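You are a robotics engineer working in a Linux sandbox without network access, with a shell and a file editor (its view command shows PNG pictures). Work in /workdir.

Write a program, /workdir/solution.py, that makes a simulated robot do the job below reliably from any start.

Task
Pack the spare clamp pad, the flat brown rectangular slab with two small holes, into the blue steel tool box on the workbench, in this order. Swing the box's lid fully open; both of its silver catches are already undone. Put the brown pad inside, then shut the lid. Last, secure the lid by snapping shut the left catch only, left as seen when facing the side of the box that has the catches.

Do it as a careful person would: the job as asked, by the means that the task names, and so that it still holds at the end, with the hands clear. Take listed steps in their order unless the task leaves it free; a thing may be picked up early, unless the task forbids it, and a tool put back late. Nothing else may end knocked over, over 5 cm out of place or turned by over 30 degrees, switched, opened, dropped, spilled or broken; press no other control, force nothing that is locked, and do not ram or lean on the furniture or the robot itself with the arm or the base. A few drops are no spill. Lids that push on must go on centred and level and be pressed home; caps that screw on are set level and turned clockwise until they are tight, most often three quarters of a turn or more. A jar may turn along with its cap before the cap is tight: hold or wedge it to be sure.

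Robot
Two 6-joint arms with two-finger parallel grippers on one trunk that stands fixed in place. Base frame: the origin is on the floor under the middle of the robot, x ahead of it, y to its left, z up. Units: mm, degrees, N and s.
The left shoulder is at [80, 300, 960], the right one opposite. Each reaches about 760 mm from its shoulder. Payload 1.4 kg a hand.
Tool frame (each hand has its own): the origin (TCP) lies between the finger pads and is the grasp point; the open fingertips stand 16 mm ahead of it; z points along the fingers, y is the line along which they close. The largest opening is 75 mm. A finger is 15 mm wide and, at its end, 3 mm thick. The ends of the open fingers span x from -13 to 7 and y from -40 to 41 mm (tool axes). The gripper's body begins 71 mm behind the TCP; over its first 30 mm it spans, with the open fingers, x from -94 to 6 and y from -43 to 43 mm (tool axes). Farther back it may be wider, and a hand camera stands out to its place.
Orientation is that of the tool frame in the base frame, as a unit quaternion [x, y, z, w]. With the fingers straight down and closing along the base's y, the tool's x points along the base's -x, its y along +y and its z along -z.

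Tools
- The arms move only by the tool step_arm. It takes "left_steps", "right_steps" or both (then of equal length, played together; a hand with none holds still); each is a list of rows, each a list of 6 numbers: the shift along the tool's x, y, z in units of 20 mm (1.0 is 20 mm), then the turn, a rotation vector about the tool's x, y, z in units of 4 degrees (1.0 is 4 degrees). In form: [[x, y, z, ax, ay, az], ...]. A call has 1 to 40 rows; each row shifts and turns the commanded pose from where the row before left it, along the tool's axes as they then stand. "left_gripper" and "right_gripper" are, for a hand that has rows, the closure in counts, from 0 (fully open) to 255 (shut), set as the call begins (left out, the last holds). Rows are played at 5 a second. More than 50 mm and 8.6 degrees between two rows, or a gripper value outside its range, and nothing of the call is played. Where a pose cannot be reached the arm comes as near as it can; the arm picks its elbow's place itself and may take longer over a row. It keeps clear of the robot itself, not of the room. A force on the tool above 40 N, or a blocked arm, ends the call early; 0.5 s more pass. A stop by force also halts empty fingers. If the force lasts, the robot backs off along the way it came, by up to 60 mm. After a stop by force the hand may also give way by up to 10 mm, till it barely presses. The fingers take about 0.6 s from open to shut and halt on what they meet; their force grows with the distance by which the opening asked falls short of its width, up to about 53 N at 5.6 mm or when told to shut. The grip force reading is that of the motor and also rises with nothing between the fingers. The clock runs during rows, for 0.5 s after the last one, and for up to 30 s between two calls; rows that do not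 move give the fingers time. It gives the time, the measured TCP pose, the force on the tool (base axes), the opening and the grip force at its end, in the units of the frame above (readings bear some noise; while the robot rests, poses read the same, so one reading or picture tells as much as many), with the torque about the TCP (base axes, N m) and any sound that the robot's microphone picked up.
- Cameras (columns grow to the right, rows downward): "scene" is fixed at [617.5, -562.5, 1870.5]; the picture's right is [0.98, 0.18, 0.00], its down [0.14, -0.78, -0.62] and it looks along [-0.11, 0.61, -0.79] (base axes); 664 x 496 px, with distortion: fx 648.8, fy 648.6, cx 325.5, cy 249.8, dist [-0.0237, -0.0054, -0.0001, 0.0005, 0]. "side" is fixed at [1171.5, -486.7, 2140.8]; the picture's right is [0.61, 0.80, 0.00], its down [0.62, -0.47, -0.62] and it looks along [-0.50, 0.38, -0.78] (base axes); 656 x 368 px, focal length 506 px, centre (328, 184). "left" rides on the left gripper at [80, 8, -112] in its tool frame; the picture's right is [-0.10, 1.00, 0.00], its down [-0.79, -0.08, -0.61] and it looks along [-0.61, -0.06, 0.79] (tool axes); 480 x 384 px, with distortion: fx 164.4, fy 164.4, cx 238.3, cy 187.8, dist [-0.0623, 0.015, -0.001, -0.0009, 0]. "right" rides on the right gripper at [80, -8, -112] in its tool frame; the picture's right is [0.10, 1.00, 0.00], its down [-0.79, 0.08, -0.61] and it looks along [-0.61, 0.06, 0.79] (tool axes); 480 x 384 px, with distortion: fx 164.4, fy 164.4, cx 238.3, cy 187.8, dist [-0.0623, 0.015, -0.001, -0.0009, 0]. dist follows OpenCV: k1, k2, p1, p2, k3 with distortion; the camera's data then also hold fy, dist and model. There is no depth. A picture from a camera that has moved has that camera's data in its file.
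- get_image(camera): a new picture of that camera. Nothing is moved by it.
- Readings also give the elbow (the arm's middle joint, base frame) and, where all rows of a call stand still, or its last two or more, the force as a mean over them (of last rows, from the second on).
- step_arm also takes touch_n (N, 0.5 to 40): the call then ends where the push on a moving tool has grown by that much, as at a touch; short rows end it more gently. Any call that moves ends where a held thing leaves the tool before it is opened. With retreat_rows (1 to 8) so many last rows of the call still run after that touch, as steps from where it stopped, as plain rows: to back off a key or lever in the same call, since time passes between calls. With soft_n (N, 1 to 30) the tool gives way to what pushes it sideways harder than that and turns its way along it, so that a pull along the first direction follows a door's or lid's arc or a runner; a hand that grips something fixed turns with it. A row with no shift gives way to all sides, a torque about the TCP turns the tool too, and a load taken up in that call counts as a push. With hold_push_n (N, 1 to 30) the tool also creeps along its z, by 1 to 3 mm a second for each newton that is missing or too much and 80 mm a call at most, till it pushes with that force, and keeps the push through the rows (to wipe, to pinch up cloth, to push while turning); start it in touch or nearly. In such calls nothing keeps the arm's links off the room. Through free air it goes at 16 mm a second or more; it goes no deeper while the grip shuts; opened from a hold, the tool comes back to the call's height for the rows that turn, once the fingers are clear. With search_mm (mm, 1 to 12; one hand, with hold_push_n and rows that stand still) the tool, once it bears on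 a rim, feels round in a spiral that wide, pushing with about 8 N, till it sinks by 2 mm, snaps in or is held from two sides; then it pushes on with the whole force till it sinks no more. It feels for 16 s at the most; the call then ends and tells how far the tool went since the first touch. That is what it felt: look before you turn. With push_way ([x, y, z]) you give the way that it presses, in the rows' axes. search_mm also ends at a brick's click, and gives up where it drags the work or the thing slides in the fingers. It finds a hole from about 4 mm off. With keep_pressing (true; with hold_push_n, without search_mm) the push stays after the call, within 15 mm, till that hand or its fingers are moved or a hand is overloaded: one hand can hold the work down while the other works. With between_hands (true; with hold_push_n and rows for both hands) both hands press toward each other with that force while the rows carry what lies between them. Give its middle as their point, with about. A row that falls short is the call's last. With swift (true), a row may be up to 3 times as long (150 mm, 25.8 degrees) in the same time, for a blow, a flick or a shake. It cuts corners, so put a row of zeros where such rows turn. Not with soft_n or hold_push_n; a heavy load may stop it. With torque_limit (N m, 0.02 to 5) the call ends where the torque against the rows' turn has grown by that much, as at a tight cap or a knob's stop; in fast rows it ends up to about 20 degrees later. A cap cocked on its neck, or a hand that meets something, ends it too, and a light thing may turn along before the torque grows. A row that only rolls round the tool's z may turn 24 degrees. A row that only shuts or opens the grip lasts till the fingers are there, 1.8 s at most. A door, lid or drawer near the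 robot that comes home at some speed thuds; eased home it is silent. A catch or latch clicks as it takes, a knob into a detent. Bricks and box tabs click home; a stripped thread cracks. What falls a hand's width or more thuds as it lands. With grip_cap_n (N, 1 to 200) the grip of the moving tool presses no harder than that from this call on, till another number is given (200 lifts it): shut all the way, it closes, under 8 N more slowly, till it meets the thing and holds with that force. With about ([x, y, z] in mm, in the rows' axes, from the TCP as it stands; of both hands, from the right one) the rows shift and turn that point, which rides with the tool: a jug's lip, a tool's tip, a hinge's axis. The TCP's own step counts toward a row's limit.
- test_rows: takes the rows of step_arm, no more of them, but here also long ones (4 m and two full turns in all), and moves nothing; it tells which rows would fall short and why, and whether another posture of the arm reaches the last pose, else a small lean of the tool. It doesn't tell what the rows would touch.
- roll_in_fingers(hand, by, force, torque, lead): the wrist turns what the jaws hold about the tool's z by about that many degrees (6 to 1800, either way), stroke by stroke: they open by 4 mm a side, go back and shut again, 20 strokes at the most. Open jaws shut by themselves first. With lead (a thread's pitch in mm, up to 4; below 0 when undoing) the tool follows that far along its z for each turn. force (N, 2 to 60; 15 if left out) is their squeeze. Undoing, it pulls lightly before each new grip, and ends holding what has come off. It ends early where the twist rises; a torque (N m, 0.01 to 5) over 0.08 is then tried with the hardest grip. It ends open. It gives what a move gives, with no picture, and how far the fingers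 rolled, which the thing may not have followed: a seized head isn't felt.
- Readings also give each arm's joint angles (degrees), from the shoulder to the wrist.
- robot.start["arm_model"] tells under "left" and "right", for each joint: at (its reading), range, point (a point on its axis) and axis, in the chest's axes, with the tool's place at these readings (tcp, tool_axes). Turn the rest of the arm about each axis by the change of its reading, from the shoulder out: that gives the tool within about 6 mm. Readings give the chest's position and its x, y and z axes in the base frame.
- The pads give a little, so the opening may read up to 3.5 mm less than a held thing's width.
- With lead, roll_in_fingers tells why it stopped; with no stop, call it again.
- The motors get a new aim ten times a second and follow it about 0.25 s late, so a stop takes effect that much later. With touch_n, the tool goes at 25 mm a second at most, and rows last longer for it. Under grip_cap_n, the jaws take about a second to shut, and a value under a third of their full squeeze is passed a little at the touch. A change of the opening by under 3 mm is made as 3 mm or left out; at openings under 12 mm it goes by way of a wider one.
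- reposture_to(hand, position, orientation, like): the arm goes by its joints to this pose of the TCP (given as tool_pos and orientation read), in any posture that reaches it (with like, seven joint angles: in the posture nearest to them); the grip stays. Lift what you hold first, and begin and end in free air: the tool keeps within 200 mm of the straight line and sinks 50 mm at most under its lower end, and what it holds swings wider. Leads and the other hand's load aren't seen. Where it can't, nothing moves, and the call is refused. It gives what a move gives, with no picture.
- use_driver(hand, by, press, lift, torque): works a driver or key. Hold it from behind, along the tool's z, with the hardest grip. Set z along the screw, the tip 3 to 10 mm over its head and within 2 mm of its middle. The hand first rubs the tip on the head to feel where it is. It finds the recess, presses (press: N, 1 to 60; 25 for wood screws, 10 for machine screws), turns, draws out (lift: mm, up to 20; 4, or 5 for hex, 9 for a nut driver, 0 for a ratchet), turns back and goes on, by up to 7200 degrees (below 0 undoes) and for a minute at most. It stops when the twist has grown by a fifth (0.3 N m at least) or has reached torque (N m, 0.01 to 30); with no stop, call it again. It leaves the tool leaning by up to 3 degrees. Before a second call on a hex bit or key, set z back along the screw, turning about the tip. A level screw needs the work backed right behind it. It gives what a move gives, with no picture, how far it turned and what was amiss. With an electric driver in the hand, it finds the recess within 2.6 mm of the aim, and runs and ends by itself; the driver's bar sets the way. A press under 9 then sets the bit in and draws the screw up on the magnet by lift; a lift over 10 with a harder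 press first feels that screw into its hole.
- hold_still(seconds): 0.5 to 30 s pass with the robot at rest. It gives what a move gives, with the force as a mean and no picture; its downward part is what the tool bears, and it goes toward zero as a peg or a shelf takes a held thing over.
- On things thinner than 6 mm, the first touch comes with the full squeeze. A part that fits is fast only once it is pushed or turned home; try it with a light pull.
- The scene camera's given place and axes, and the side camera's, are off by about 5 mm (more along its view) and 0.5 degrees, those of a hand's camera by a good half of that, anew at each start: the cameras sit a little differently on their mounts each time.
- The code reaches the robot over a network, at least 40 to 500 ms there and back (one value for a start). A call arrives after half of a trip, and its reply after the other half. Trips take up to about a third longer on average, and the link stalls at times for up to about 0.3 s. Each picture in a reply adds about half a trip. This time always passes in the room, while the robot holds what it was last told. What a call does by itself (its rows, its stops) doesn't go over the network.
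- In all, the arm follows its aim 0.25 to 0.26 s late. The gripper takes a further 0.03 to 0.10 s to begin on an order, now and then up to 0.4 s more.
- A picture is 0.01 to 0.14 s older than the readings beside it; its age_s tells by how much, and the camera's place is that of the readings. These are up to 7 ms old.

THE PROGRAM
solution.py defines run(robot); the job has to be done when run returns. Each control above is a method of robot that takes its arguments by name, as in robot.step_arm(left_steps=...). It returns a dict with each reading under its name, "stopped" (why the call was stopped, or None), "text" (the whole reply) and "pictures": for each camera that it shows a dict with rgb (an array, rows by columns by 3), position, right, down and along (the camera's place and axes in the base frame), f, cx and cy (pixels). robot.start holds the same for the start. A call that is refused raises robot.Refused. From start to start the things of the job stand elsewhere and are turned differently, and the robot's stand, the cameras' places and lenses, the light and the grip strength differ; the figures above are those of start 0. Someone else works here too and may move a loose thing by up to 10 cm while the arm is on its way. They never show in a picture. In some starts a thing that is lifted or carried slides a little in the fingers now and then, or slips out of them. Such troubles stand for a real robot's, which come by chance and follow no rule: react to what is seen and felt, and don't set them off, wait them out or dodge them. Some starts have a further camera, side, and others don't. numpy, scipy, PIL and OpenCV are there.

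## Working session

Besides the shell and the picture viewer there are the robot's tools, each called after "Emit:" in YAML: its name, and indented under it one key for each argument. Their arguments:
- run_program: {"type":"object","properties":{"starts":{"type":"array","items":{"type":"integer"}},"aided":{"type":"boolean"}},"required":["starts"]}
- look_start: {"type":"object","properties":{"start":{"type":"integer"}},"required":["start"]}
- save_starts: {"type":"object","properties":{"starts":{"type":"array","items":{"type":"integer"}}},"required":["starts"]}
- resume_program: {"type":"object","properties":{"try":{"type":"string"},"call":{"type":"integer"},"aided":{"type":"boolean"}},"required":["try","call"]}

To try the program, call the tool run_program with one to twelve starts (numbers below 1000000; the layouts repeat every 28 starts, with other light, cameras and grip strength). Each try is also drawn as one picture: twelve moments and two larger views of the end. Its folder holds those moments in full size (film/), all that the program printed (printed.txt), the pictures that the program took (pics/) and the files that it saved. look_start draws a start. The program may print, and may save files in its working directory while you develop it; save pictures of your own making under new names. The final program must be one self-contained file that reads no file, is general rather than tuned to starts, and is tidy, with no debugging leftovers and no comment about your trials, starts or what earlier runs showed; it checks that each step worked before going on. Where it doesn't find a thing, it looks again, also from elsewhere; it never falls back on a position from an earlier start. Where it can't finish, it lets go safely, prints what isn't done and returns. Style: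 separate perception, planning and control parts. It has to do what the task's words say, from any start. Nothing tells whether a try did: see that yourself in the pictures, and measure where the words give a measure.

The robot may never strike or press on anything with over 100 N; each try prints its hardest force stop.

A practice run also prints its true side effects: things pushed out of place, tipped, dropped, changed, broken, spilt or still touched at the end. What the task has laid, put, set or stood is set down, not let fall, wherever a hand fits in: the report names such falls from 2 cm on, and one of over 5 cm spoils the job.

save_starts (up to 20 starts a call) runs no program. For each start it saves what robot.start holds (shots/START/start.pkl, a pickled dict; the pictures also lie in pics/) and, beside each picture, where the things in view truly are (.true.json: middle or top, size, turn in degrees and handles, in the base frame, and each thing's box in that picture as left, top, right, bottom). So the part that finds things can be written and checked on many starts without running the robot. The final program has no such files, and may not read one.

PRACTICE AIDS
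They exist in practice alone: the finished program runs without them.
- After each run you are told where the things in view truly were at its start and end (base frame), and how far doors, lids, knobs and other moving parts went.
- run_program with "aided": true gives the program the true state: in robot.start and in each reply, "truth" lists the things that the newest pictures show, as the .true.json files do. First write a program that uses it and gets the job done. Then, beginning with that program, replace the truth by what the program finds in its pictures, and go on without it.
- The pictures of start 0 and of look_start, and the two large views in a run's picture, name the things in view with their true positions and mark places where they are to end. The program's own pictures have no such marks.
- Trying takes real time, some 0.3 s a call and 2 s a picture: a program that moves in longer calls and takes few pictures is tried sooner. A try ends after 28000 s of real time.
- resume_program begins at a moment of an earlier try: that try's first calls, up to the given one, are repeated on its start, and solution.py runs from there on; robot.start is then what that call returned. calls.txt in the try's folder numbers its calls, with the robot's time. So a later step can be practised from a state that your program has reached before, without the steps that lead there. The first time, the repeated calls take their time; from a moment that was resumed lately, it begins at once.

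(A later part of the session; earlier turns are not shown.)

```bash
cd /workdir && cat src/a_model.py src/b_perception.py
```

```text
"""Pack the spare clamp pad into the blue tool box, shut the lid and snap the left catch.

Parts: models (frames, arms, shapes), perception, planning, control and the job itself.
Units are mm and degrees. A pose is a 4 x 4 matrix; most helpers also take stacks of them.
"""
import collections
import itertools

import cv2
import numpy as np
from scipy.spatial.transform import Rotation

# ======================================================================================
# Models: frames
# ======================================================================================

X, Y, Z = 0, 1, 2


def turn(axis, degrees):
    angle = np.radians(degrees)
    i, j = (axis + 1) % 3, (axis + 2) % 3
    pose = np.zeros(np.shape(angle) + (4, 4))
    pose[..., axis, axis] = pose[..., 3, 3] = 1
    pose[..., i, i] = pose[..., j, j] = np.cos(angle)
    pose[..., j, i] = np.sin(angle)
    pose[..., i, j] = -np.sin(angle)
    return pose


def shift(x, y, z):
    offset = np.stack(np.broadcast_arrays(x, y, z), -1)
    pose = np.zeros(offset.shape[:-1] + (4, 4)) + np.eye(4)
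    pose[..., :3, 3] = offset
    return pose


def make_pose(rotation, position):
    pose = shift(*position)
    pose[:3, :3] = rotation.as_matrix()
    return pose


def twist(vector):
    """The pose for a shift and a rotation vector."""
    return make_pose(Rotation.from_rotvec(vector[3:], degrees=True), vector[:3])


def untwist(pose):
    return np.r_[pose[:3, 3], Rotation.from_matrix(pose[:3, :3]).as_rotvec(degrees=True)]


def inv(pose):
    return np.linalg.inv(pose)


def apply(pose, points):
    points = np.asarray(points, float)
    if points.ndim == 1:
        return pose[..., :3, :3] @ points + pose[..., :3, 3]
    return points @ np.swapaxes(pose[..., :3, :3], -1, -2) + pose[..., None, :3, 3]


def norm(vectors):
    return np.sqrt(np.square(vectors).sum(-1))


def separation(a, b):
    """How far apart two poses are, a degree counting as a millimetre."""
    way = untwist(inv(a) @ b)
    return max(norm(way[:3]), norm(way[3:]))


def ramp(value, low, high):
    return np.clip((value - low) / (high - low), 0, 1)


def combinations(*axes):
    """One flat array per axis that together list every combination of the values."""
    return [a.ravel() for a in np.meshgrid(*axes, indexing="ij")]


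def line(start, end, mm=8.0, degrees=3.0):
    """Poses along the straight way from start (left out) to end."""
    way = untwist(inv(start) @ end)
    count = int(np.ceil(max(norm(way[:3]) / mm, norm(way[3:]) / degrees, 1)))
    return np.array([start @ twist(way * (i + 1) / count) for i in range(count)])


def aim(yaw, pitch, roll=0.0):
    """Fingers toward yaw and pitched below the horizon; at roll 0 the camera hangs underneath."""
    return turn(Z, yaw) @ turn(Y, 90 + np.asarray(pitch)) @ turn(Z, roll)


class Block:
    """A cuboid given by two opposite corners in a frame."""

    def __init__(self, low, high, pose=np.eye(4)):
        self.low, self.high, self.pose = np.array(low, float), np.array(high, float), pose

    def at(self, pose):
        return Block(self.low, self.high, pose @ self.pose)

    def grown(self, margin):
        return Block(self.low - margin, self.high + margin, self.pose)

    def corners(self):
        return apply(self.pose, list(itertools.product(*zip(self.low, self.high))))

    def distance(self, points):
        local = apply(inv(self.pose), points)
        return norm(local - np.clip(local, self.low, self.high))

    def entry(self, eye, rays):
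        """The multiple of each ray at which it enters the block; infinite for a miss."""
        origin = apply(inv(self.pose), eye)
        along = rays @ self.pose[:3, :3] + 1e-12
        a, b = (self.low - origin) / along, (self.high - origin) / along
        first, last = np.minimum(a, b).max(-1), np.maximum(a, b).min(-1)
        return np.where((first < last) & (first > 0), first, np.inf)

    def edges(self):
        """Each edge's two ends and the normals of its two faces, in the block's frame."""
        bounds = np.array([self.low, self.high])
        for axis, i, j in itertools.product(range(3), range(2), range(2)):
            u, v = (axis + 1) % 3, (axis + 2) % 3
            ends = bounds.copy()
            ends[:, u], ends[:, v] = bounds[i, u], bounds[j, v]
            yield ends, np.eye(3)[[u, v]] * [[2 * i - 1], [2 * j - 1]]


# ======================================================================================
# Models: the things
# ======================================================================================

BENCH_HEIGHT = 900.0
BENCH = Block((330, -1500, -400), (1500, 1500, 0))

# Box frame: origin in the middle of the bottom, y from the catches to the hinge, z up.
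# Facing the catches, x runs to the right. The lid's parts are given as they lie when it is shut.
BODY = Block((-190, -95, 0), (190, 95, 125))
LID = Block((-190, -95, 125), (190, 95, 155))
SHUT_BOX = Block(BODY.low, LID.high)
FLOOR_HEIGHT = 3.0
INSIDE = Block((-187, -92, FLOOR_HEIGHT), (187, 92, 125))
WALLS = [Block((-190, -95, 0), (190, -92, 125)), Block((-190, 92, 0), (190, 95, 125)),
         Block((-190, -95, 0), (-187, 95, 125)), Block((187, -95, 0), (190, 95, 125))]
TAB = Block((-35, -117, 140), (35, -95, 146))
HANDLE = Block((-67, -9, 155), (67, 9, 189))
STUDS = [Block((x - 4, -110, 131), (x + 4, -95, 141)) for x in (-110, 110)]
HINGE = shift(0, 98, 124)
LID_OPEN = 100.0

# Catch frame: origin at the pivot; the lever points along z and stands upright when it is shut.
CATCH_PIVOT = shift(-110, -95, 89)
CATCH_FIN = Block((-17, -26, 8), (-7, -3, 60))
CATCH_PARTS = [CATCH_FIN, Block((-14, -10, -7), (8, 0, 7)), Block((-8, -10, 52), (8, -3, 60))]
CATCH_OPEN = 80.0
MIRROR = np.diag([-1.0, 1, 1, 1])

PAD = Block((-60, -31, -9), (60, 31, 9))
PAD_WIDTH = 62.0
PROPPED_TILT = np.degrees(PAD.high[Z] / BODY.high[Y])  # of a box whose front rests on the pad


def box_pose(x, y, yaw, tilt, bench):
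    """The box rests on its rear edge; its front may be propped up."""
    rear = shift(0, BODY.high[Y], 0)
    return shift(x, y, bench) @ turn(Z, yaw) @ rear @ turn(X, -tilt) @ inv(rear)


def lid_frame(box, angle):
    return box @ HINGE @ turn(X, -np.asarray(angle)) @ inv(HINGE)


def catch_frame(box, angle):
    """Frame of the left catch; give box @ MIRROR for the right one."""
    return box @ CATCH_PIVOT @ turn(Y, -np.asarray(angle))


# ======================================================================================
# Models: the arms
# ======================================================================================

SIDES = {"left": 1, "right": -1}
UPPER_ARM, FOREARM, FOREARM_BEND, WRIST_LINK = 264.0, 252.3, 13.76, 74.0
WRIST_TO_TCP = shift(43.8, 0, 166.5)
JOINT_LOW = np.array([-100.0, -70, 28, -84, 14, -113])
JOINT_HIGH = np.array([100.0, 110, 165, 84, 166, 113])
JOINT_STIFFNESS = np.array([80, 80, 80, 18, 30, 15]) * 1e3  # N mm per radian
FULL_OPENING = 75.0
TRUNK = [Block((-150, -420, 0), (130, 420, 975)), Block((-100, -60, 0), (60, 60, 2000))]
GRIPPER, HAND_CAMERA = Block((-100, -50, -100), (10, 50, 16)), Block((0, -28, -141), (107, 28, -101))
WRIST, FOREARM_BLOCK = Block((-102, -44, -80), (40, 44, 70)), Block((-97, -45, -48), (45, 45, FOREARM + 40))

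# Finger outline in the tool frame as rows of (x, distance from the gripping face, z).
FINGER_BACK = np.array([(7.4, 1.9, 13), (7.9, 3.3, 4), (7.9, 4.8, -5), (8.0, 6.4, -14),
                        (8.4, 9.5, -23), (8.4, 13.2, -32), (8.4, 17.0, -41), (8.6, 20.5, -50)])
FINGER_BLADE = np.array([(-6.8, -0.3, 11), (-14.8, -0.4, 2), (-22.1, -0.3, -8), (-31.4, 0.3, -18)])
FINGER_END = np.array([(7.4, 0, 14.0), (-3, 0, 15.0), (-7, 0, 12.0)])
SHUT_FINGERTIPS = np.vstack([FINGER_END, FINGER_BLADE, FINGER_BACK, FINGER_BACK * [1, -1, 1]])


def shoulder(hand):
    return shift(60, 300 * SIDES[hand], 960)


def camera_mount(hand):
    s = SIDES[hand]
    axes = [[-0.0978 * s, -0.787, -0.6091], [0.9952, -0.0773 * s, -0.0599 * s], [0, -0.612, 0.7908]]
    return make_pose(Rotation.from_matrix(axes), (80, 8 * s, -112))


class Arm:
    """Kinematics of one arm; offsets and base_error say how it differs from its readings."""

    def __init__(self, hand, offsets=np.zeros(6), base_error=np.zeros(6)):
        self.side, self.offsets = SIDES[hand], offsets
        self.base = shoulder(hand) @ twist(base_error)

    def frames(self, joints):
        """Poses of the elbow, the two wrist joints and the tool."""
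        q = np.moveaxis(joints + self.offsets, -1, 0)
        elbow = (self.base @ turn(Z, -self.side * q[0]) @ shift(20, 0, 0) @ turn(Y, q[1])
                 @ shift(0, 0, UPPER_ARM) @ turn(Y, q[2] - FOREARM_BEND))
        pitch = elbow @ shift(0, 0, FOREARM) @ turn(Y, q[3] + FOREARM_BEND)
        wrist = pitch @ shift(0, 0, WRIST_LINK)
        tool = wrist @ turn(X, self.side * (90 - q[4])) @ turn(Z, -self.side * q[5]) @ WRIST_TO_TCP
        return elbow, pitch, wrist, tool

    def tool(self, joints):
        return self.frames(joints)[-1]

    def strain(self, joints, force):
        """By how many degrees each joint lags its command while the tool exerts a force."""
        levers = (self.tool(joints + np.degrees(1e-4) * np.eye(6)) - self.tool(joints))[:, :3, 3] / 1e-4
        return np.degrees(levers @ force / JOINT_STIFFNESS)

    def joints(self, tool):
        """Joint readings for a tool pose; out of reach, they lie outside the joints' limits."""
        wrist = inv(self.base) @ tool @ inv(WRIST_TO_TCP)
        x, y, z = np.moveaxis(wrist[..., :3, 3], -1, 0)
        swing = np.arctan2(y, x)
        m = turn(Z, -np.degrees(swing)) @ wrist
        pitch = (np.arctan2(m[..., 0, 2], m[..., 2, 2]) + 1) % (2 * np.pi) - 1
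        yaw = -np.arcsin(np.clip(m[..., 1, 2], -1, 1))
        roll = np.arctan2(m[..., 1, 0], m[..., 1, 1])
        out, up = np.hypot(x, y) - 20 - WRIST_LINK * np.sin(pitch), z - WRIST_LINK * np.cos(pitch)
        cosine = (out ** 2 + up ** 2 - UPPER_ARM ** 2 - FOREARM ** 2) / (2 * UPPER_ARM * FOREARM)
        bend = np.arccos(np.clip(cosine, -1, 1))
        lean = np.arctan2(out, up) - np.arctan2(FOREARM * np.sin(bend), UPPER_ARM + FOREARM * np.cos(bend))
        q = np.stack([-self.side * swing, lean, bend, pitch - lean - bend,
                      -self.side * yaw, -self.side * roll], -1)
        return np.degrees(q) + [0, 0, FOREARM_BEND, -FOREARM_BEND, 90, 0] - self.offsets


def joint_slack(joints):
    """Degrees left to the nearest joint limit."""
    return np.minimum(joints - JOINT_LOW, JOINT_HIGH - joints).min(-1)


def finger_balls(opening):
    """Rows of (x, y, z, radius) in the tool frame that cover both fingers."""
    slices = [(12, -7, 2), (6, -12, 2), (-1, -17, 2.5), (-9, -24, 3), (-19, -33, 4.5),
              (-31, -45, 7), (-44, -62, 10), (-59, -95, 13)]
    return np.array([(x, side * (opening / 2 + r - 0.5), z, r) for z, reach, r in slices for side in (-1, 1)
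                     for x in np.linspace(reach + r, 8.5 - r, int((8 - reach) / (1.6 * r + 5)) + 1)])


HAND_BALLS = np.array(
    [(x, y, -81, 18) for x in (-82, -57, -31, -6) for y in (-31, 0, 31)]
    + [(-44, 0, z, 33) for z in (-108, -135, -166)] + [(-82, 0, -100, 16)]
    + [(x, 0, -123, 11) for x in (0, 20, 40, 60)] + [(87, y, -121, 20) for y in (-8, 8)], float)
FOREARM_BALLS = np.array([(0, 0, 0, 48)] + [(-55 * (1 - t), 0, FOREARM * t, 42)
                                            for t in np.linspace(0.1, 1, 7)])
WRIST_BALLS = np.array([(-58, 0, 0, 44), (-52, 0, -38, 38), (0, 0, -37, 40)], float)
PAD_BALLS = np.array([(x, y, 0, 10) for x in np.linspace(-53, 53, 7) for y in (-24, -8, 8, 24)
                      if abs(x) > 50 or abs(y) > 20])


def arm_balls(arm, joints, opening, load=None):
    """Centres and radii of balls that cover an arm; load is the held pad's pose in the tool frame."""
    elbow, _, wrist, tool = arm.frames(joints)
    groups = [(tool, finger_balls(opening)), (tool, HAND_BALLS), (wrist, WRIST_BALLS), (elbow, FOREARM_BALLS)]
    if load is not None:
        groups.append((tool @ load, PAD_BALLS))
    return (np.concatenate([apply(frame, balls[:, :3]) for frame, balls in groups], -2),
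            np.concatenate([balls[:, 3] for _, balls in groups]))


# ======================================================================================
# Perception: pictures, colours and edges
# ======================================================================================

GAMMA = 2.2


class View:
    """One picture with its lens."""

    def __init__(self, camera, picture, gains):
        self.camera = camera
        rgb = (picture["rgb"] * gains).astype(np.float32)
        self.colours = cv2.GaussianBlur(rgb, (0, 0), 0.8)
        self.linear = cv2.GaussianBlur((rgb / 255) ** GAMMA, (0, 0), 0.6)
        self.size = np.array(rgb.shape[1::-1])
        axes = np.column_stack([picture["right"], picture["down"], picture["along"]])
        self.given_pose = make_pose(Rotation.from_matrix(axes), picture["position"])
        self.focal = np.array([picture["f"], picture.get("fy", picture["f"])], float)
        self.centre = np.array([picture["cx"], picture["cy"]], float)
        self.dist = np.array(picture.get("dist", np.zeros(5)), float)
        self.hidden = np.zeros(rgb.shape[:2], np.uint8)

    def project(self, points):
        """Pixels of points given in the camera's frame."""
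        x, y = np.moveaxis(points[..., :2] / np.maximum(points[..., 2:], 1.0), -1, 0)
        r2 = np.minimum(x * x + y * y, 0.5 * np.square(self.size / self.focal).sum())
        k1, k2, p1, p2, k3 = self.dist
        radial = 1 + r2 * (k1 + r2 * (k2 + r2 * k3))
        a, b = np.clip(x, -3, 3), np.clip(y, -3, 3)
        return np.stack([x * radial + 2 * p1 * a * b + p2 * (r2 + 2 * a * a),
                         y * radial + 2 * p2 * a * b + p1 * (r2 + 2 * b * b)], -1) * self.focal + self.centre

    def rays(self, pixels):
        """Directions in the camera's frame of a list of pixels."""
        matrix = np.array([[self.focal[0], 0, self.centre[0]], [0, self.focal[1], self.centre[1]], [0, 0, 1]])
        flat = cv2.undistortPoints(np.array(pixels, float).reshape(-1, 1, 2), matrix, self.dist).reshape(-1, 2)
        return np.c_[flat, np.ones(len(flat))]

    def shows(self, points, border=4):
        """Whether points in the camera's frame fall in the picture where no arm hides it."""
        pixels = self.project(points)
        inside = (points[..., 2] > 15) & (pixels >= border).all(-1) & (pixels < self.size - border).all(-1)
        u, v = np.moveaxis(np.clip(pixels, 0, self.size - 1).round().astype(int), -1, 0)
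        return inside & (self.hidden[v, u] == 0)

    def hide(self, points, margin):
        hull = cv2.convexHull(np.clip(self.project(points), -4000, 4000).astype(np.int32))
        cv2.fillConvexPoly(self.hidden, hull, 1)
        cv2.polylines(self.hidden, [hull], True, 1, 2 * margin + 1)


def sample(image, pixels):
    return cv2.remap(image, pixels.astype(np.float32), None, cv2.INTER_LINEAR, borderMode=cv2.BORDER_REPLICATE)
< truncated lines 345-594 >
...era, points)) + 4 * normals) @ camera[:3, :3].T
                    for block in BODY.at(self.box()), LID.at(self.lid()), TAB.at(self.lid()):
                        keep &= np.isinf(block.entry(camera[:3, 3], beside))
                points, normals = points[keep], normals[keep]
            if len(points):
                edges, found = find_edges(view, view.project(apply(to_camera, points)), normals, reach, judge)
                matches.append((points, normals, edges, found, np.full(len(found), judge is not box_crease)))
        return Match(*map(np.concatenate, zip(*matches)))

    def _misses(self, view, matches, state):
        return [((view.project(apply(self._to_camera(view, part, state), points)) - edges) * normals).sum(1)
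                for part, (points, normals, edges, *_) in matches.items()]

    def fit(self, view, parts, reach=8, needed=0.5):
        """Refine the belief from one picture and return the share of the edges that agree with it.

        Where too few agree, the belief is left as it was and the result is 0.
        """
        self.reset("shake", 0)
        before, information = self.mean.copy(), inv(self.cov)
        names = [name for name in self.index if name.split()[0] in (view.camera, self.pad_holder) or " " not in name]
        free = np.concatenate([self.index[name] for name in names])
        for pixels in [r for r in (40, 26, 16, 10, 6) if r <= reach] + [4, 3]:
            matches = {part: self._match(view, part, pixels) for part in parts}
            found = np.concatenate([match.found for match in matches.values()])
            origin = self.mean.copy()
            miss = np.concatenate(self._misses(view, matches, origin))
            jacobian = np.zeros((len(miss), len(origin)))
            for i in free:
                nudged = origin + 1e-3 * (np.arange(len(origin)) == i)
                jacobian[:, i] = (np.concatenate(self._misses(view, matches, nudged)) - miss) / 1e-3
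            for scale in pixels / np.array([1, 1.5, 2, 3, 4, 5]):
                left = miss + jacobian @ (self.mean - origin)
                weight = found / (1 + (left / scale) ** 2) ** 2 / max(scale, 1) ** 2
                hessian = information + jacobian.T @ (jacobian * weight[:, None])
                gradient = jacobian.T @ (weight * left) + information @ (self.mean - before)
                self.mean = self.mean - np.linalg.solve(hessian, gradient)
        agreeing = [match.found & (np.abs(miss) < 1.2)
                    for match, miss in zip(matches.values(), self._misses(view, matches, self.mean))]
        hits = np.array([agree.sum() for agree in agreeing])
        due = np.array([(agree | match.due).sum() for agree, match in zip(agreeing, matches.values())])
        surprise = (self.mean - before) @ information @ (self.mean - before)
        good = (hits.sum() >= max(14, needed * due.sum()) and (hits >= 0.6 * needed * due - 4).all()
                and surprise < 70 and -2 < self.lid_angle() < LID_OPEN + 3)
        trace("fit", self, view, parts, matches, np.concatenate(agreeing), surprise, good, due.sum())  # DEBUG
        if not good:
            self.mean = before
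            return 0.0
        self.cov = inv(hessian)
        return hits.sum() / sum(len(agree) for agree in agreeing)

    def best_of(self, trial, options):
        """Make a trial for each option on the belief as it stands; keep the best outcome and return its score."""
        kept = best = self.snapshot()
        top = 0.0
        for option in options:
            score = trial(option)
            if score > top:
                top, best = score, self.snapshot()
            self.restore(kept)
        self.restore(best)
        return top


# ======================================================================================
# Perception: finding things without a good guess
# ======================================================================================

def best_overlap(eye, rays, evidence, candidates):
    """Index and overlap of the list of blocks whose silhouette best covers the evidence on the rays."""
    scores = []
    for blocks in candidates:
        covered = np.isfinite(np.min([block.entry(eye, rays) for block in blocks], 0))
        scores.append((evidence * covered).sum() / (np.maximum(evidence, covered).sum() + 1))
    return int(np.argmax(scores)), max(scores)


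def deep_blue(view):
    """Mask of the picture's strongly blue parts."""
    mask = (warmth(view.colours) < -0.11) & (view.colours[..., 2] > 1.12 * view.colours[..., 1])
    return cv2.morphologyEx(mask.astype(np.uint8), cv2.MORPH_OPEN, np.ones((3, 3)))


def pixel_grid(view, low, high, step):
    """Pixels between two corners that no arm covers."""
    low, high = np.clip(low, 0, view.size).astype(int), np.clip(high, 0, view.size).astype(int)
    u, v = combinations(np.arange(low[0], high[0], step), np.arange(low[1], high[1], step))
    free = view.hidden[v, u] == 0
    return u[free], v[free]


def find_box(world, view, tilt):
    """Search a picture for the box, with its lid as last known, and put it into the belief. 0 if it isn't found."""
    _, labels, stats, centres = cv2.connectedComponentsWithStats(deep_blue(view))
    camera = world.camera(view)
    eye, yaw = camera[:3, 3], world.get("box")[2]
    middle = (apply(lid_frame(turn(Z, yaw), world.lid_angle()), (0, 0, LID.low[Z])) + (0, 0, 45)) / 2
    for label in 1 + np.argsort(-stats[1:, cv2.CC_STAT_AREA])[:3]:
        left, top, width, height, area = stats[label]
        ray = camera[:3, :3] @ view.rays([centres[label]])[0]
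        u, v = pixel_grid(view, (left - 25, top - 25), (left + width + 25, top + height + 25), 2 + width // 60)
        if area < 800 or ray[Z] > -0.05 or len(u) == 0:
            continue
        rays, evidence = view.rays(np.c_[u, v]) @ camera[:3, :3].T, labels[v, u] == label
        guess = np.r_[(eye - middle + ray * (world.bench() + middle[Z] - eye[Z]) / ray[Z])[:2], yaw]
        for mm, turns in (35, range(-90, 90, 15)), (25, (-15, 0, 15)), (18, (-8, 0, 8)), (9, (-4, 0, 4)), (4, (-2, 0, 2)):
            options = guess + np.column_stack(combinations((-mm, 0, mm), (-mm, 0, mm), turns))
            poses = box_pose(*options.T, tilt, world.bench())
            shapes = [[BODY.at(pose), LID.at(lid_frame(pose, world.lid_angle()))] for pose in poses]
            best, overlap = best_overlap(eye, rays, evidence, shapes)
            guess = options[best]
        kept = world.snapshot()
        world.reset("box", np.r_[guess, tilt], [15, 15, 4, 0.5 if tilt else 0.1])
        score = overlap > 0.55 and world.fit(view, ("box", "lid"), reach=10, needed=0.55)
        if score:
            return score
        world.restore(kept)
    return 0.0


def calibrate_hand(world, view, reach):
    """Fit a hand's camera to its own fingers, and the arm to the box."""
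    view.hidden[:] = 0
    world.fit(view, ("fingers",), reach=6, needed=0.3)
    world.hide_arms(view)
    return world.fit(view, ("box", "lid"), reach)


def catches_in_front(world, view):
    """Whether the shut box has its catches where the belief has them, judged by the long side in view."""
    box = inv(world.camera(view)) @ world.box()
    if abs(inv(box)[Y, 3]) < 250:
        return True
    front_in_view = inv(box)[Y, 3] < 0
    box = box if front_in_view else box @ turn(Z, 180)
    along, out = combinations(np.linspace(12, 56, 12), (-10, -20))
    fin = np.column_stack([np.full(len(out), -10), out, along])
    points = np.vstack([apply(catch_frame(frame, CATCH_OPEN), fin) for frame in (box, box @ MIRROR)])
    shown = view.shows(points)
    silver = warmth(sample(view.colours, view.project(points)[None]))[0] > -0.13
    trace("silver", silver[shown].mean())  # DEBUG
    return (silver[shown].sum() > 0.3 * shown.sum()) == front_in_view


def find_box_either_way(world, view, tilt):
    """Find the shut box when it isn't known which of its sides has the catches."""
    def trial(yaw):
        world.reset("box", [0, 0, yaw, 0])
        score = find_box(world, view, tilt)
        return score and score * catches_in_front(world, view)

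    return world.best_of(trial, (0, 180))


def measure_lid(world, view):
    """The lid's angle from the blue silhouette, or None where the picture doesn't show it."""
    camera, box = world.camera(view), world.box()
    angles = np.arange(0, 106, 4.0)
    swept = np.vstack([LID.at(frame).corners() for frame in lid_frame(box, angles)] + [BODY.at(box).corners()])
    pixels = view.project(apply(inv(camera), swept))
    u, v = pixel_grid(view, pixels.min(0), pixels.max(0), 3)
    if len(u) < 200:
        return None
    best, overlap = best_overlap(camera[:3, 3], view.rays(np.c_[u, v]) @ camera[:3, :3].T, deep_blue(view)[v, u],
                                 [[BODY.at(box), LID.at(frame)] for frame in lid_frame(box, angles)])
    return angles[best] if overlap > 0.6 else None


def refit_box(world, views, reach):
    """Refine the box from pictures; a propped box may have come down since. 0 if it isn't as believed."""
    def trial(come_down):
        if come_down:
            world.reset("box", world.get("box") * [1, 1, 1, 0], [6, 6, 2, 0.1])
            world.loosen("lid", [4 * (world.lid_angle() > 1)])
        return sum(world.fit(view, ("box", "lid"), reach if view.camera in SIDES or come_down else 4) for view in views)

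    return world.best_of(trial, {False, world.box_is_propped()})


def track_box(world, view):
    """Follow the box and its lid, which may both have moved, in a new picture. 0 if they aren't seen."""
    def trial(tilt):
        angle = measure_lid(world, view)
        world.reset("lid", world.lid_angle() if angle is None else angle, [4])
        world.loosen("box", [4, 4, 1.5, 0])
        return world.fit(view, ("box", "lid"), 10) if tilt is None else 0.95 * find_box(world, view, tilt)

    return world.best_of(trial, (None, 0, PROPPED_TILT))


def measure_catch(world, view, box):
    """A catch's angle from where its silver shows against the blue wall, or None if it isn't seen."""
    camera = world.camera(view)
    eye = camera[:3, 3]
    sweep = Block((-70, -27, -25), (22, 0, 64), box @ CATCH_PIVOT)
    pixels = view.project(apply(inv(camera), sweep.corners()))
    u, v = pixel_grid(view, pixels.min(0), pixels.max(0), 1)
    if len(u) < 100:
        return None
    rays = view.rays(np.c_[u, v]) @ camera[:3, :3].T
    keep = np.isfinite(sweep.entry(eye, rays)) & np.isfinite(SHUT_BOX.grown(-3).at(box).entry(eye, rays))
    if keep.sum() < 100:
        return None
    colours = view.colours[v[keep], u[keep]]
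    silver = ramp(warmth(colours) - np.percentile(warmth(colours), 30), 0.08, 0.25)
    angles = np.arange(-6, 92, 2.0)
    best, overlap = best_overlap(eye, rays[keep], silver,
                                 [[part.at(frame) for part in CATCH_PARTS] for frame in catch_frame(box, angles)])
    trace("catch", view.camera, angles[best], overlap, keep.sum())  # DEBUG
    return angles[best] if overlap > 0.35 else None


def wood(colour):
    """How far a colour is that of the bench, in light or shade; the pad's brown is such a colour too."""
    return ramp(warmth(colour), 0.04, 0.08) * ramp(warmth(colour), 0.34, 0.28) * (colour[..., 0] > colour[..., 1])


class ClutterMap:
    """Where pictures have shown something other than bare wood at the bench's height."""

    CELL, CORNER, SHAPE = 5.0, np.array([200.0, -800.0]), np.array([200, 320])

    def __init__(self):
        self.seen, self.bare = np.zeros((2, *self.SHAPE), bool)

    def add(self, world, view):
        x, y = np.indices(self.SHAPE) * self.CELL + self.CORNER[:, None, None]
        camera, ground = world.camera(view), np.stack([x, y, np.full(x.shape, world.bench())], -1)
        points = apply(inv(camera), ground)
        seen = view.shows(points, 1) & world.unobstructed(camera[:3, 3], ground)
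        self.seen |= seen
        self.bare |= seen & (wood(sample(view.colours, view.project(points))) > 0.3)

    def share_under(self, pads):
        """How much of the bench under and beside each pad pose is taken."""
        x, y = combinations(np.linspace(-66, 66, 12), np.linspace(-50, 50, 9))
        cells = (apply(pads, np.c_[x, y, 0 * x])[..., :2] - self.CORNER) / self.CELL
        i, j = np.moveaxis(np.clip(cells.round().astype(int), 0, self.SHAPE - 1), -1, 0)
        return (self.seen & ~self.bare)[i, j].mean(-1)


def pad_evidence(view, pixels, seen, in_box):
    """Maps of how much each place looks like the pad's inside, its outline and its surroundings."""
    colours = sample(view.colours, pixels)
    if in_box:
        pad = ramp(warmth(colours), -0.04, 0.04)
        ground = 1 - pad
    else:
        wooden, light = seen * wood(colours), colours.mean(-1)
        shade = light / (cv2.dilate((light * wooden).astype(np.float32), np.ones((41, 41))) + 1)
        pad = wooden * ramp(shade, 0.76, 0.64) * ramp(shade, 0.14, 0.28)
        ground = wooden * ramp(shade, 0.55, 0.7)
    step = cv2.morphologyEx(np.log(view.colours + 12), cv2.MORPH_GRADIENT, np.ones((3, 3))).max(-1)
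    sharp = cv2.dilate(ramp(sample(step, pixels), 0.1, 0.25) * seen, np.ones((5, 5)))
    return [(seen * evidence).astype(np.float32) for evidence in (2 * pad - 1, 2 * sharp - 1, ground - pad)]


def find_pad(world, view, centre, span, height=0.0):
    """Search the level square around centre for the pad lying flat, and put it into the belief."""
    cell = 3.0
    camera = world.camera(view)
    ticks = np.arange(-span, span + 1, cell)
    x, y = np.meshgrid(centre[X] + ticks, centre[Y] + ticks)
    ground = np.stack([x, y, np.full(x.shape, world.bench() + height + 12)], -1)
    points = apply(inv(camera), ground)
    seen = view.shows(points, 1) & world.unobstructed(camera[:3, 3], ground)
    if height:
        seen &= INSIDE.at(world.box()).distance(ground) == 0
    maps = pad_evidence(view, view.project(points), seen, in_box=height > 0)
    dx, dy = np.meshgrid(*[np.arange(-30, 31) * cell] * 2)
    yaws, scores = np.arange(0, 180, 7.5), []
    for yaw in yaws:
        gap = PAD.at(turn(Z, yaw)).distance(np.stack([dx, dy, 0 * dx], -1))
        zones = gap == 0, (gap > 0) & (gap < 4), (gap > 6) & (gap < 18)
        scores.append(sum(cv2.filter2D(evidence, -1, zone / zone.sum() / 3, borderType=cv2.BORDER_CONSTANT)
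                          for evidence, zone in zip(maps, zones)))
    scores = np.array(scores)
    kept = world.snapshot()
    for _ in range(5):
        k, i, j = np.unravel_index(scores.argmax(), scores.shape)
        trace("pad candidate", view.camera, x[i, j], y[i, j], yaws[k], scores[k, i, j])  # DEBUG
        if scores[k, i, j] < 0.33:
            break
        world.place_pad(shift(x[i, j], y[i, j], world.bench() + height + PAD.high[Z]) @ turn(Z, yaws[k]))
        if world.fit(view, ("pad",), reach=10 if view.camera in SIDES else 6, needed=0.65):
            return True
        scores[:, np.hypot(x - x[i, j], y - y[i, j]) < 20] = 0
    world.restore(kept)
    return False
```

```bash
cd /workdir && sed -n 343,600p solution.py
```

```text
def sample(image, pixels):
    return cv2.remap(image, pixels.astype(np.float32), None, cv2.INTER_LINEAR, borderMode=cv2.BORDER_REPLICATE)


def warmth(colour):
    return (colour[..., 0] - colour[..., 2]) / (colour[..., 0] + colour[..., 2] + 20)


def white_balance(rgb):
    """Gains that make the floor grey: apart from blue paint, it is the coolest thing in the room."""
    colours = cv2.resize(rgb, None, fx=0.25, fy=0.25, interpolation=cv2.INTER_AREA).reshape(-1, 3).astype(float)
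    colours = colours[(warmth(colours) > -0.16) & (colours.min(1) > 70) & (colours.max(1) < 240)]
    if len(colours) < 200:
        return np.ones(3)
    floor = colours[np.argsort(warmth(colours))[len(colours) // 12:len(colours) // 4]]
    return 1 / np.median(floor / floor.mean(1, keepdims=True), 0)


def blue(colour):
    return ramp(-warmth(colour), 0.08, 0.18)


def darker(inside, outside):
    return ramp((outside.sum(-1) + 15) / (inside.sum(-1) + 15), 1.15, 1.4)


def box_outline(inside, outside):
    """Seen at a glancing angle, the paint mirrors the bench and looks dark grey rather than blue."""
    paint = np.maximum(blue(inside), ramp(warmth(inside), 0.04, 0) * darker(inside, outside))
    return paint * ramp(warmth(outside) - warmth(inside), 0.06, 0.14) * ramp(warmth(outside), -0.24, -0.16)


def box_crease(inside, outside):
    return blue(inside) * blue(outside)


def pad_outline(inside, outside):
    """In the blue light within the box, the brown looks black."""
    against_paint = ramp(warmth(inside), -0.16, -0.1) * ramp(warmth(inside) - warmth(outside), 0.1, 0.2) * blue(outside)
    return np.maximum(ramp(warmth(inside), 0.0, 0.05) * darker(inside, outside), against_paint)


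def finger_outline(inside, outside):
    return ramp(inside.max(-1), 105, 85) * darker(inside, outside)


def find_edges(view, pixels, normals, reach, judge):
    """Search along each normal for the strongest edge whose colours suit the judge."""
    steps = np.arange(-reach - 5, reach + 5.01, 0.5)
    lines = pixels[:, None] + steps[:, None] * normals[:, None]
    sideways = (normals[:, ::-1] * [1, -1])[:, None]
    linear = sum(sample(view.linear, lines + k * sideways) for k in (-1.5, 0, 1.5)) / 3
    colour = 255 * linear ** (1 / GAMMA)

    def at(profile, offset):
        return profile[:, 10 + offset:len(steps) - 10 + offset]

    slope = norm(at(linear, 1) - at(linear, -1))
    suits = np.maximum(judge(at(colour, -6), at(colour, 7)), judge(at(colour, -10), at(colour, 7)))
    peak = (slope[:, 1:-1] >= slope[:, :-2]) & (slope[:, 1:-1] > slope[:, 2:])
    score = (norm(at(colour, 3) - at(colour, -3)) * suits * (suits > 0.4))[:, 1:-1] * peak
    rows, best = np.arange(len(pixels)), score.argmax(1)
    a, b, c = (slope[rows, best + k] for k in range(3))
    found = score[rows, best] > 8
    offset = steps[11 + best] + 0.25 * (a - c) / np.minimum(a - 2 * b + c, -1e-9)
    return pixels + normals * np.where(found, offset, 0)[:, None], found


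def spread_along(view, to_camera, curve, outward, spacing):
    """Evenly spaced visible points of a curve, with their outward normals in the picture."""
    points = apply(to_camera, curve)
    pixels = view.project(points)
    tangents = np.gradient(pixels, axis=0)
    lengths = norm(tangents) + 1e-9
    normals = tangents[:, ::-1] * [1, -1] / lengths[:, None]
    beyond = view.project(apply(to_camera, curve + outward)) - pixels
    normals *= np.where((beyond * normals).sum(1) < 0, -1, 1)[:, None]
    shown = np.flatnonzero(view.shows(points))
    kept = shown[np.unique(np.cumsum(lengths[shown]) // spacing, return_index=True)[1]]
    return curve[kept], normals[kept]


# ======================================================================================
# Perception: what is known of the arms, the cameras and the things
# ======================================================================================

# For points on a shape's edges: their normals in the picture, the pixels of the edges that were found there,
# and whether an edge is due. An outline always is; a crease may be too faint to see.
Match = collections.namedtuple("Match", "points normals edges found due")


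class World:
    """A Gaussian belief that every picture refines by fitting the shapes' edges.

    It covers the errors of the arms' readings and of the cameras' places as well as the
    poses of the things, so the hands come to know where they truly are.
    """

    SPREADS = {
        **{hand + part: spread for hand in SIDES for part, spread in [
            (" joints", [0.6, 0.6, 0.7, 2.5, 2.5, 3]), (" base", [7, 6, 5, 0.4, 0.6, 0.05]),
            (" mount", [2, 2, 3.5, 0.3, 0.3, 0.3])]},
        "scene mount": [4, 4, 12, 0.5, 0.5, 0.5], "side mount": [4, 4, 12, 0.5, 0.5, 0.5],
        "shake": [0.8, 0.8, 0.8, 0.15, 0.15, 0.15],
        "bench": [8], "box": [15, 15, 4, 4], "lid": [0.01], "pad": [10, 10, 0.1, 0.1, 0.1, 6]}

    def __init__(self):
        ends = np.cumsum([len(spread) for spread in self.SPREADS.values()])
        self.index = {name: np.arange(end - len(spread), end)
                      for (name, spread), end in zip(self.SPREADS.items(), ends)}
        self.mean = np.zeros(ends[-1])
        self.mean[self.index["bench"]] = BENCH_HEIGHT
        self.cov = np.diag(np.concatenate(list(self.SPREADS.values())) ** 2)
        self.joints, self.opening = {}, {}
        self.catch = CATCH_OPEN
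        self.pad_anchor = None
        self.pad_holder = None

    def get(self, name, state=None):
        return (self.mean if state is None else state)[self.index[name]]

    def reset(self, name, value, spread=None):
        index = self.index[name]
        self.mean[index] = value
        self.cov[index, :] = self.cov[:, index] = 0
        self.cov[index, index] = np.square(self.SPREADS[name] if spread is None else spread)

    def loosen(self, name, spread):
        self.cov[self.index[name], self.index[name]] += np.square(spread)

    def snapshot(self):
        return self.mean.copy(), self.cov.copy(), self.pad_anchor, self.pad_holder

    def restore(self, snapshot):
        self.mean[:], self.cov[:], self.pad_anchor, self.pad_holder = snapshot

    def place_pad(self, pose, holder=None, spread=None):
        """Start anew on the pad, which lies at this pose or rides there in the holder's fingers."""
        self.pad_holder = holder
        self.pad_anchor = inv(self.tool(holder) if holder else shift(0, 0, self.bench())) @ pose
        self.reset("pad", 0, spread)

    def arm(self, hand, state=None):
        return Arm(hand, self.get(hand + " joints", state), self.get(hand + " base", state))

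    def tool(self, hand, state=None):
        return self.arm(hand, state).tool(self.joints[hand])

    def camera(self, view, state=None):
        name = view.camera
        rough = self.tool(name, state) @ camera_mount(name) if name in SIDES else view.given_pose
        shake = self.get("shake", state) * (1 if name in SIDES else 0.1)
        return rough @ twist(self.get(name + " mount", state) + shake)

    def bench(self, state=None):
        return self.get("bench", state)[0]

    def box(self, state=None):
        return box_pose(*self.get("box", state), self.bench(state))

    def box_is_propped(self):
        return self.get("box")[3] > PROPPED_TILT / 2

    def lid_angle(self, state=None):
        return self.get("lid", state)[0]

    def lid(self, state=None):
        return lid_frame(self.box(state), self.lid_angle(state))

    def pad(self, state=None):
        support = self.tool(self.pad_holder, state) if self.pad_holder else shift(0, 0, self.bench(state))
        return support @ self.pad_anchor @ twist(self.get("pad", state))

    def load(self, hand):
        return self.pad_anchor @ twist(self.get("pad")) if self.pad_holder == hand else None

    def balls(self, hand):
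        return arm_balls(self.arm(hand), self.joints[hand], self.opening[hand])

    def catch_blocks(self):
        """The parts of the left catch, then those of the right one."""
        frames = catch_frame(self.box(), self.catch), catch_frame(self.box() @ MIRROR, CATCH_OPEN)
        return [part.at(frame) for frame in frames for part in CATCH_PARTS]

    def unobstructed(self, eye, points):
        """Whether neither the box nor a held pad stands between the eye and each point."""
        box, lid = self.box(), self.lid()
        blocks = [wall.at(box) for wall in WALLS] + [part.at(lid) for part in (LID, TAB, HANDLE)]
        blocks += [PAD.at(self.pad())] if self.pad_holder else []
        rays = points - eye
        first = np.min([block.entry(eye, rays) for block in blocks + self.catch_blocks()], 0)
        return (1 - first) * norm(rays) < 1

    def hide_arms(self, view):
        """Mark the parts of a picture that the arms cover."""
        to_camera = inv(self.camera(view))
        ring = np.array([(np.cos(a), np.sin(a), 0) for a in np.arange(8) * np.pi / 4] + [(0, 0, 1), (0, 0, -1)])
        for hand in SIDES:
            if hand == view.camera:
                mount = to_camera @ self.tool(hand)
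                finger = np.vstack([FINGER_BACK, FINGER_BLADE, [(9, 24, -62), (-70, 0, -62), (-70, 24, -66)]])
                for side in (-1, 1):
                    view.hide(apply(mount, (finger + [0, self.opening[hand] / 2, 0]) * [1, side, 1]), 3)
                view.hide(apply(mount, Block((-90, -44, -90), (6, 44, -60)).corners()), 3)
                view.hide(apply(mount, Block((-60, -30, -160), (-25, 30, -90)).corners()), 3)
            else:
                centres, radii = self.balls(hand)
                for centre, radius in zip(apply(to_camera, centres), radii):
                    if centre[Z] > radius + 5:
                        view.hide(centre + radius * ring, 1)

    def _to_camera(self, view, part, state):
        if part == "fingers":
            return inv(camera_mount(view.camera) @ twist(self.get(view.camera + " mount", state)))
        return inv(self.camera(view, state)) @ {"box": self.box, "lid": self.lid, "pad": self.pad}[part](state)

    def _curves(self, view, part, to_camera):
        """The part's edges that face the camera, each with its outward direction and its judge."""
        if part == "fingers":
            opening = self.opening[view.camera]
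            for side, (knots, out) in itertools.product((-1, 1), ((FINGER_BACK, 1), (FINGER_BLADE, -1))):
                if out > 0 or opening > 25:
                    curve = np.vstack([np.linspace(a, b, 8, endpoint=False) for a, b in zip(knots, knots[1:])])
                    yield (curve + [0, opening / 2, 0]) * [1, side, 1], [0, side * out, 0], finger_outline
            return
        shut = self.lid_angle() < 1
        block = {"box": BODY, "lid": LID, "pad": PAD}[part]
        eye = inv(to_camera)[:3, 3]
        for ends, normals in block.edges():
            facing = (normals @ (eye - ends[0]) > 0).sum()
            seam = part != "pad" and (ends[:, Z] == BODY.high[Z]).all()
            if facing == 0 or (facing == 2 and part == "pad") or (seam and (shut or (ends[:, Y] > 0).all())):
                continue
            judge = pad_outline if part == "pad" else box_outline if facing == 1 else box_crease
            yield np.linspace(ends[0], ends[1], 200)[3:-3], normals.sum(0), judge

    def _match(self, view, part, reach):
        """Points on the part's edges, each with the edge that the picture shows near it."""
        to_camera = self._to_camera(view, part, self.mean)
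        camera = self.camera(view)
        groups = {}
        for curve, outward, judge in self._curves(view, part, to_camera):
            if judge is not box_crease or reach <= 4:
                spacing = 5 if part in ("box", "lid") else 3
                groups.setdefault(judge, []).append(spread_along(view, to_camera, curve, outward, spacing))
        matches = [(np.zeros((0, 3)), *np.zeros((2, 0, 2)), *np.zeros((2, 0), bool))]
        for judge, pieces in groups.items():
            points, normals = map(np.concatenate, zip(*pieces))
            if part != "fingers" and len(points):
                keep = self.unobstructed(camera[:3, 3], apply(camera @ to_camera, points))
                if judge is box_outline:
                    beside = view.rays(view.project(apply(to_camera, points)) + 4 * normals) @ camera[:3, :3].T
                    for block in BODY.at(self.box()), LID.at(self.lid()), TAB.at(self.lid()):
                        keep &= np.isinf(block.entry(camera[:3, 3], beside))
                points, normals = points[keep], normals[keep]
            if len(points):
                edges, found = find_edges(view, view.project(apply(to_camera, points)), normals, reach, judge)
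                matches.append((points, normals, edges, found, np.full(len(found), judge is not box_crease)))
```

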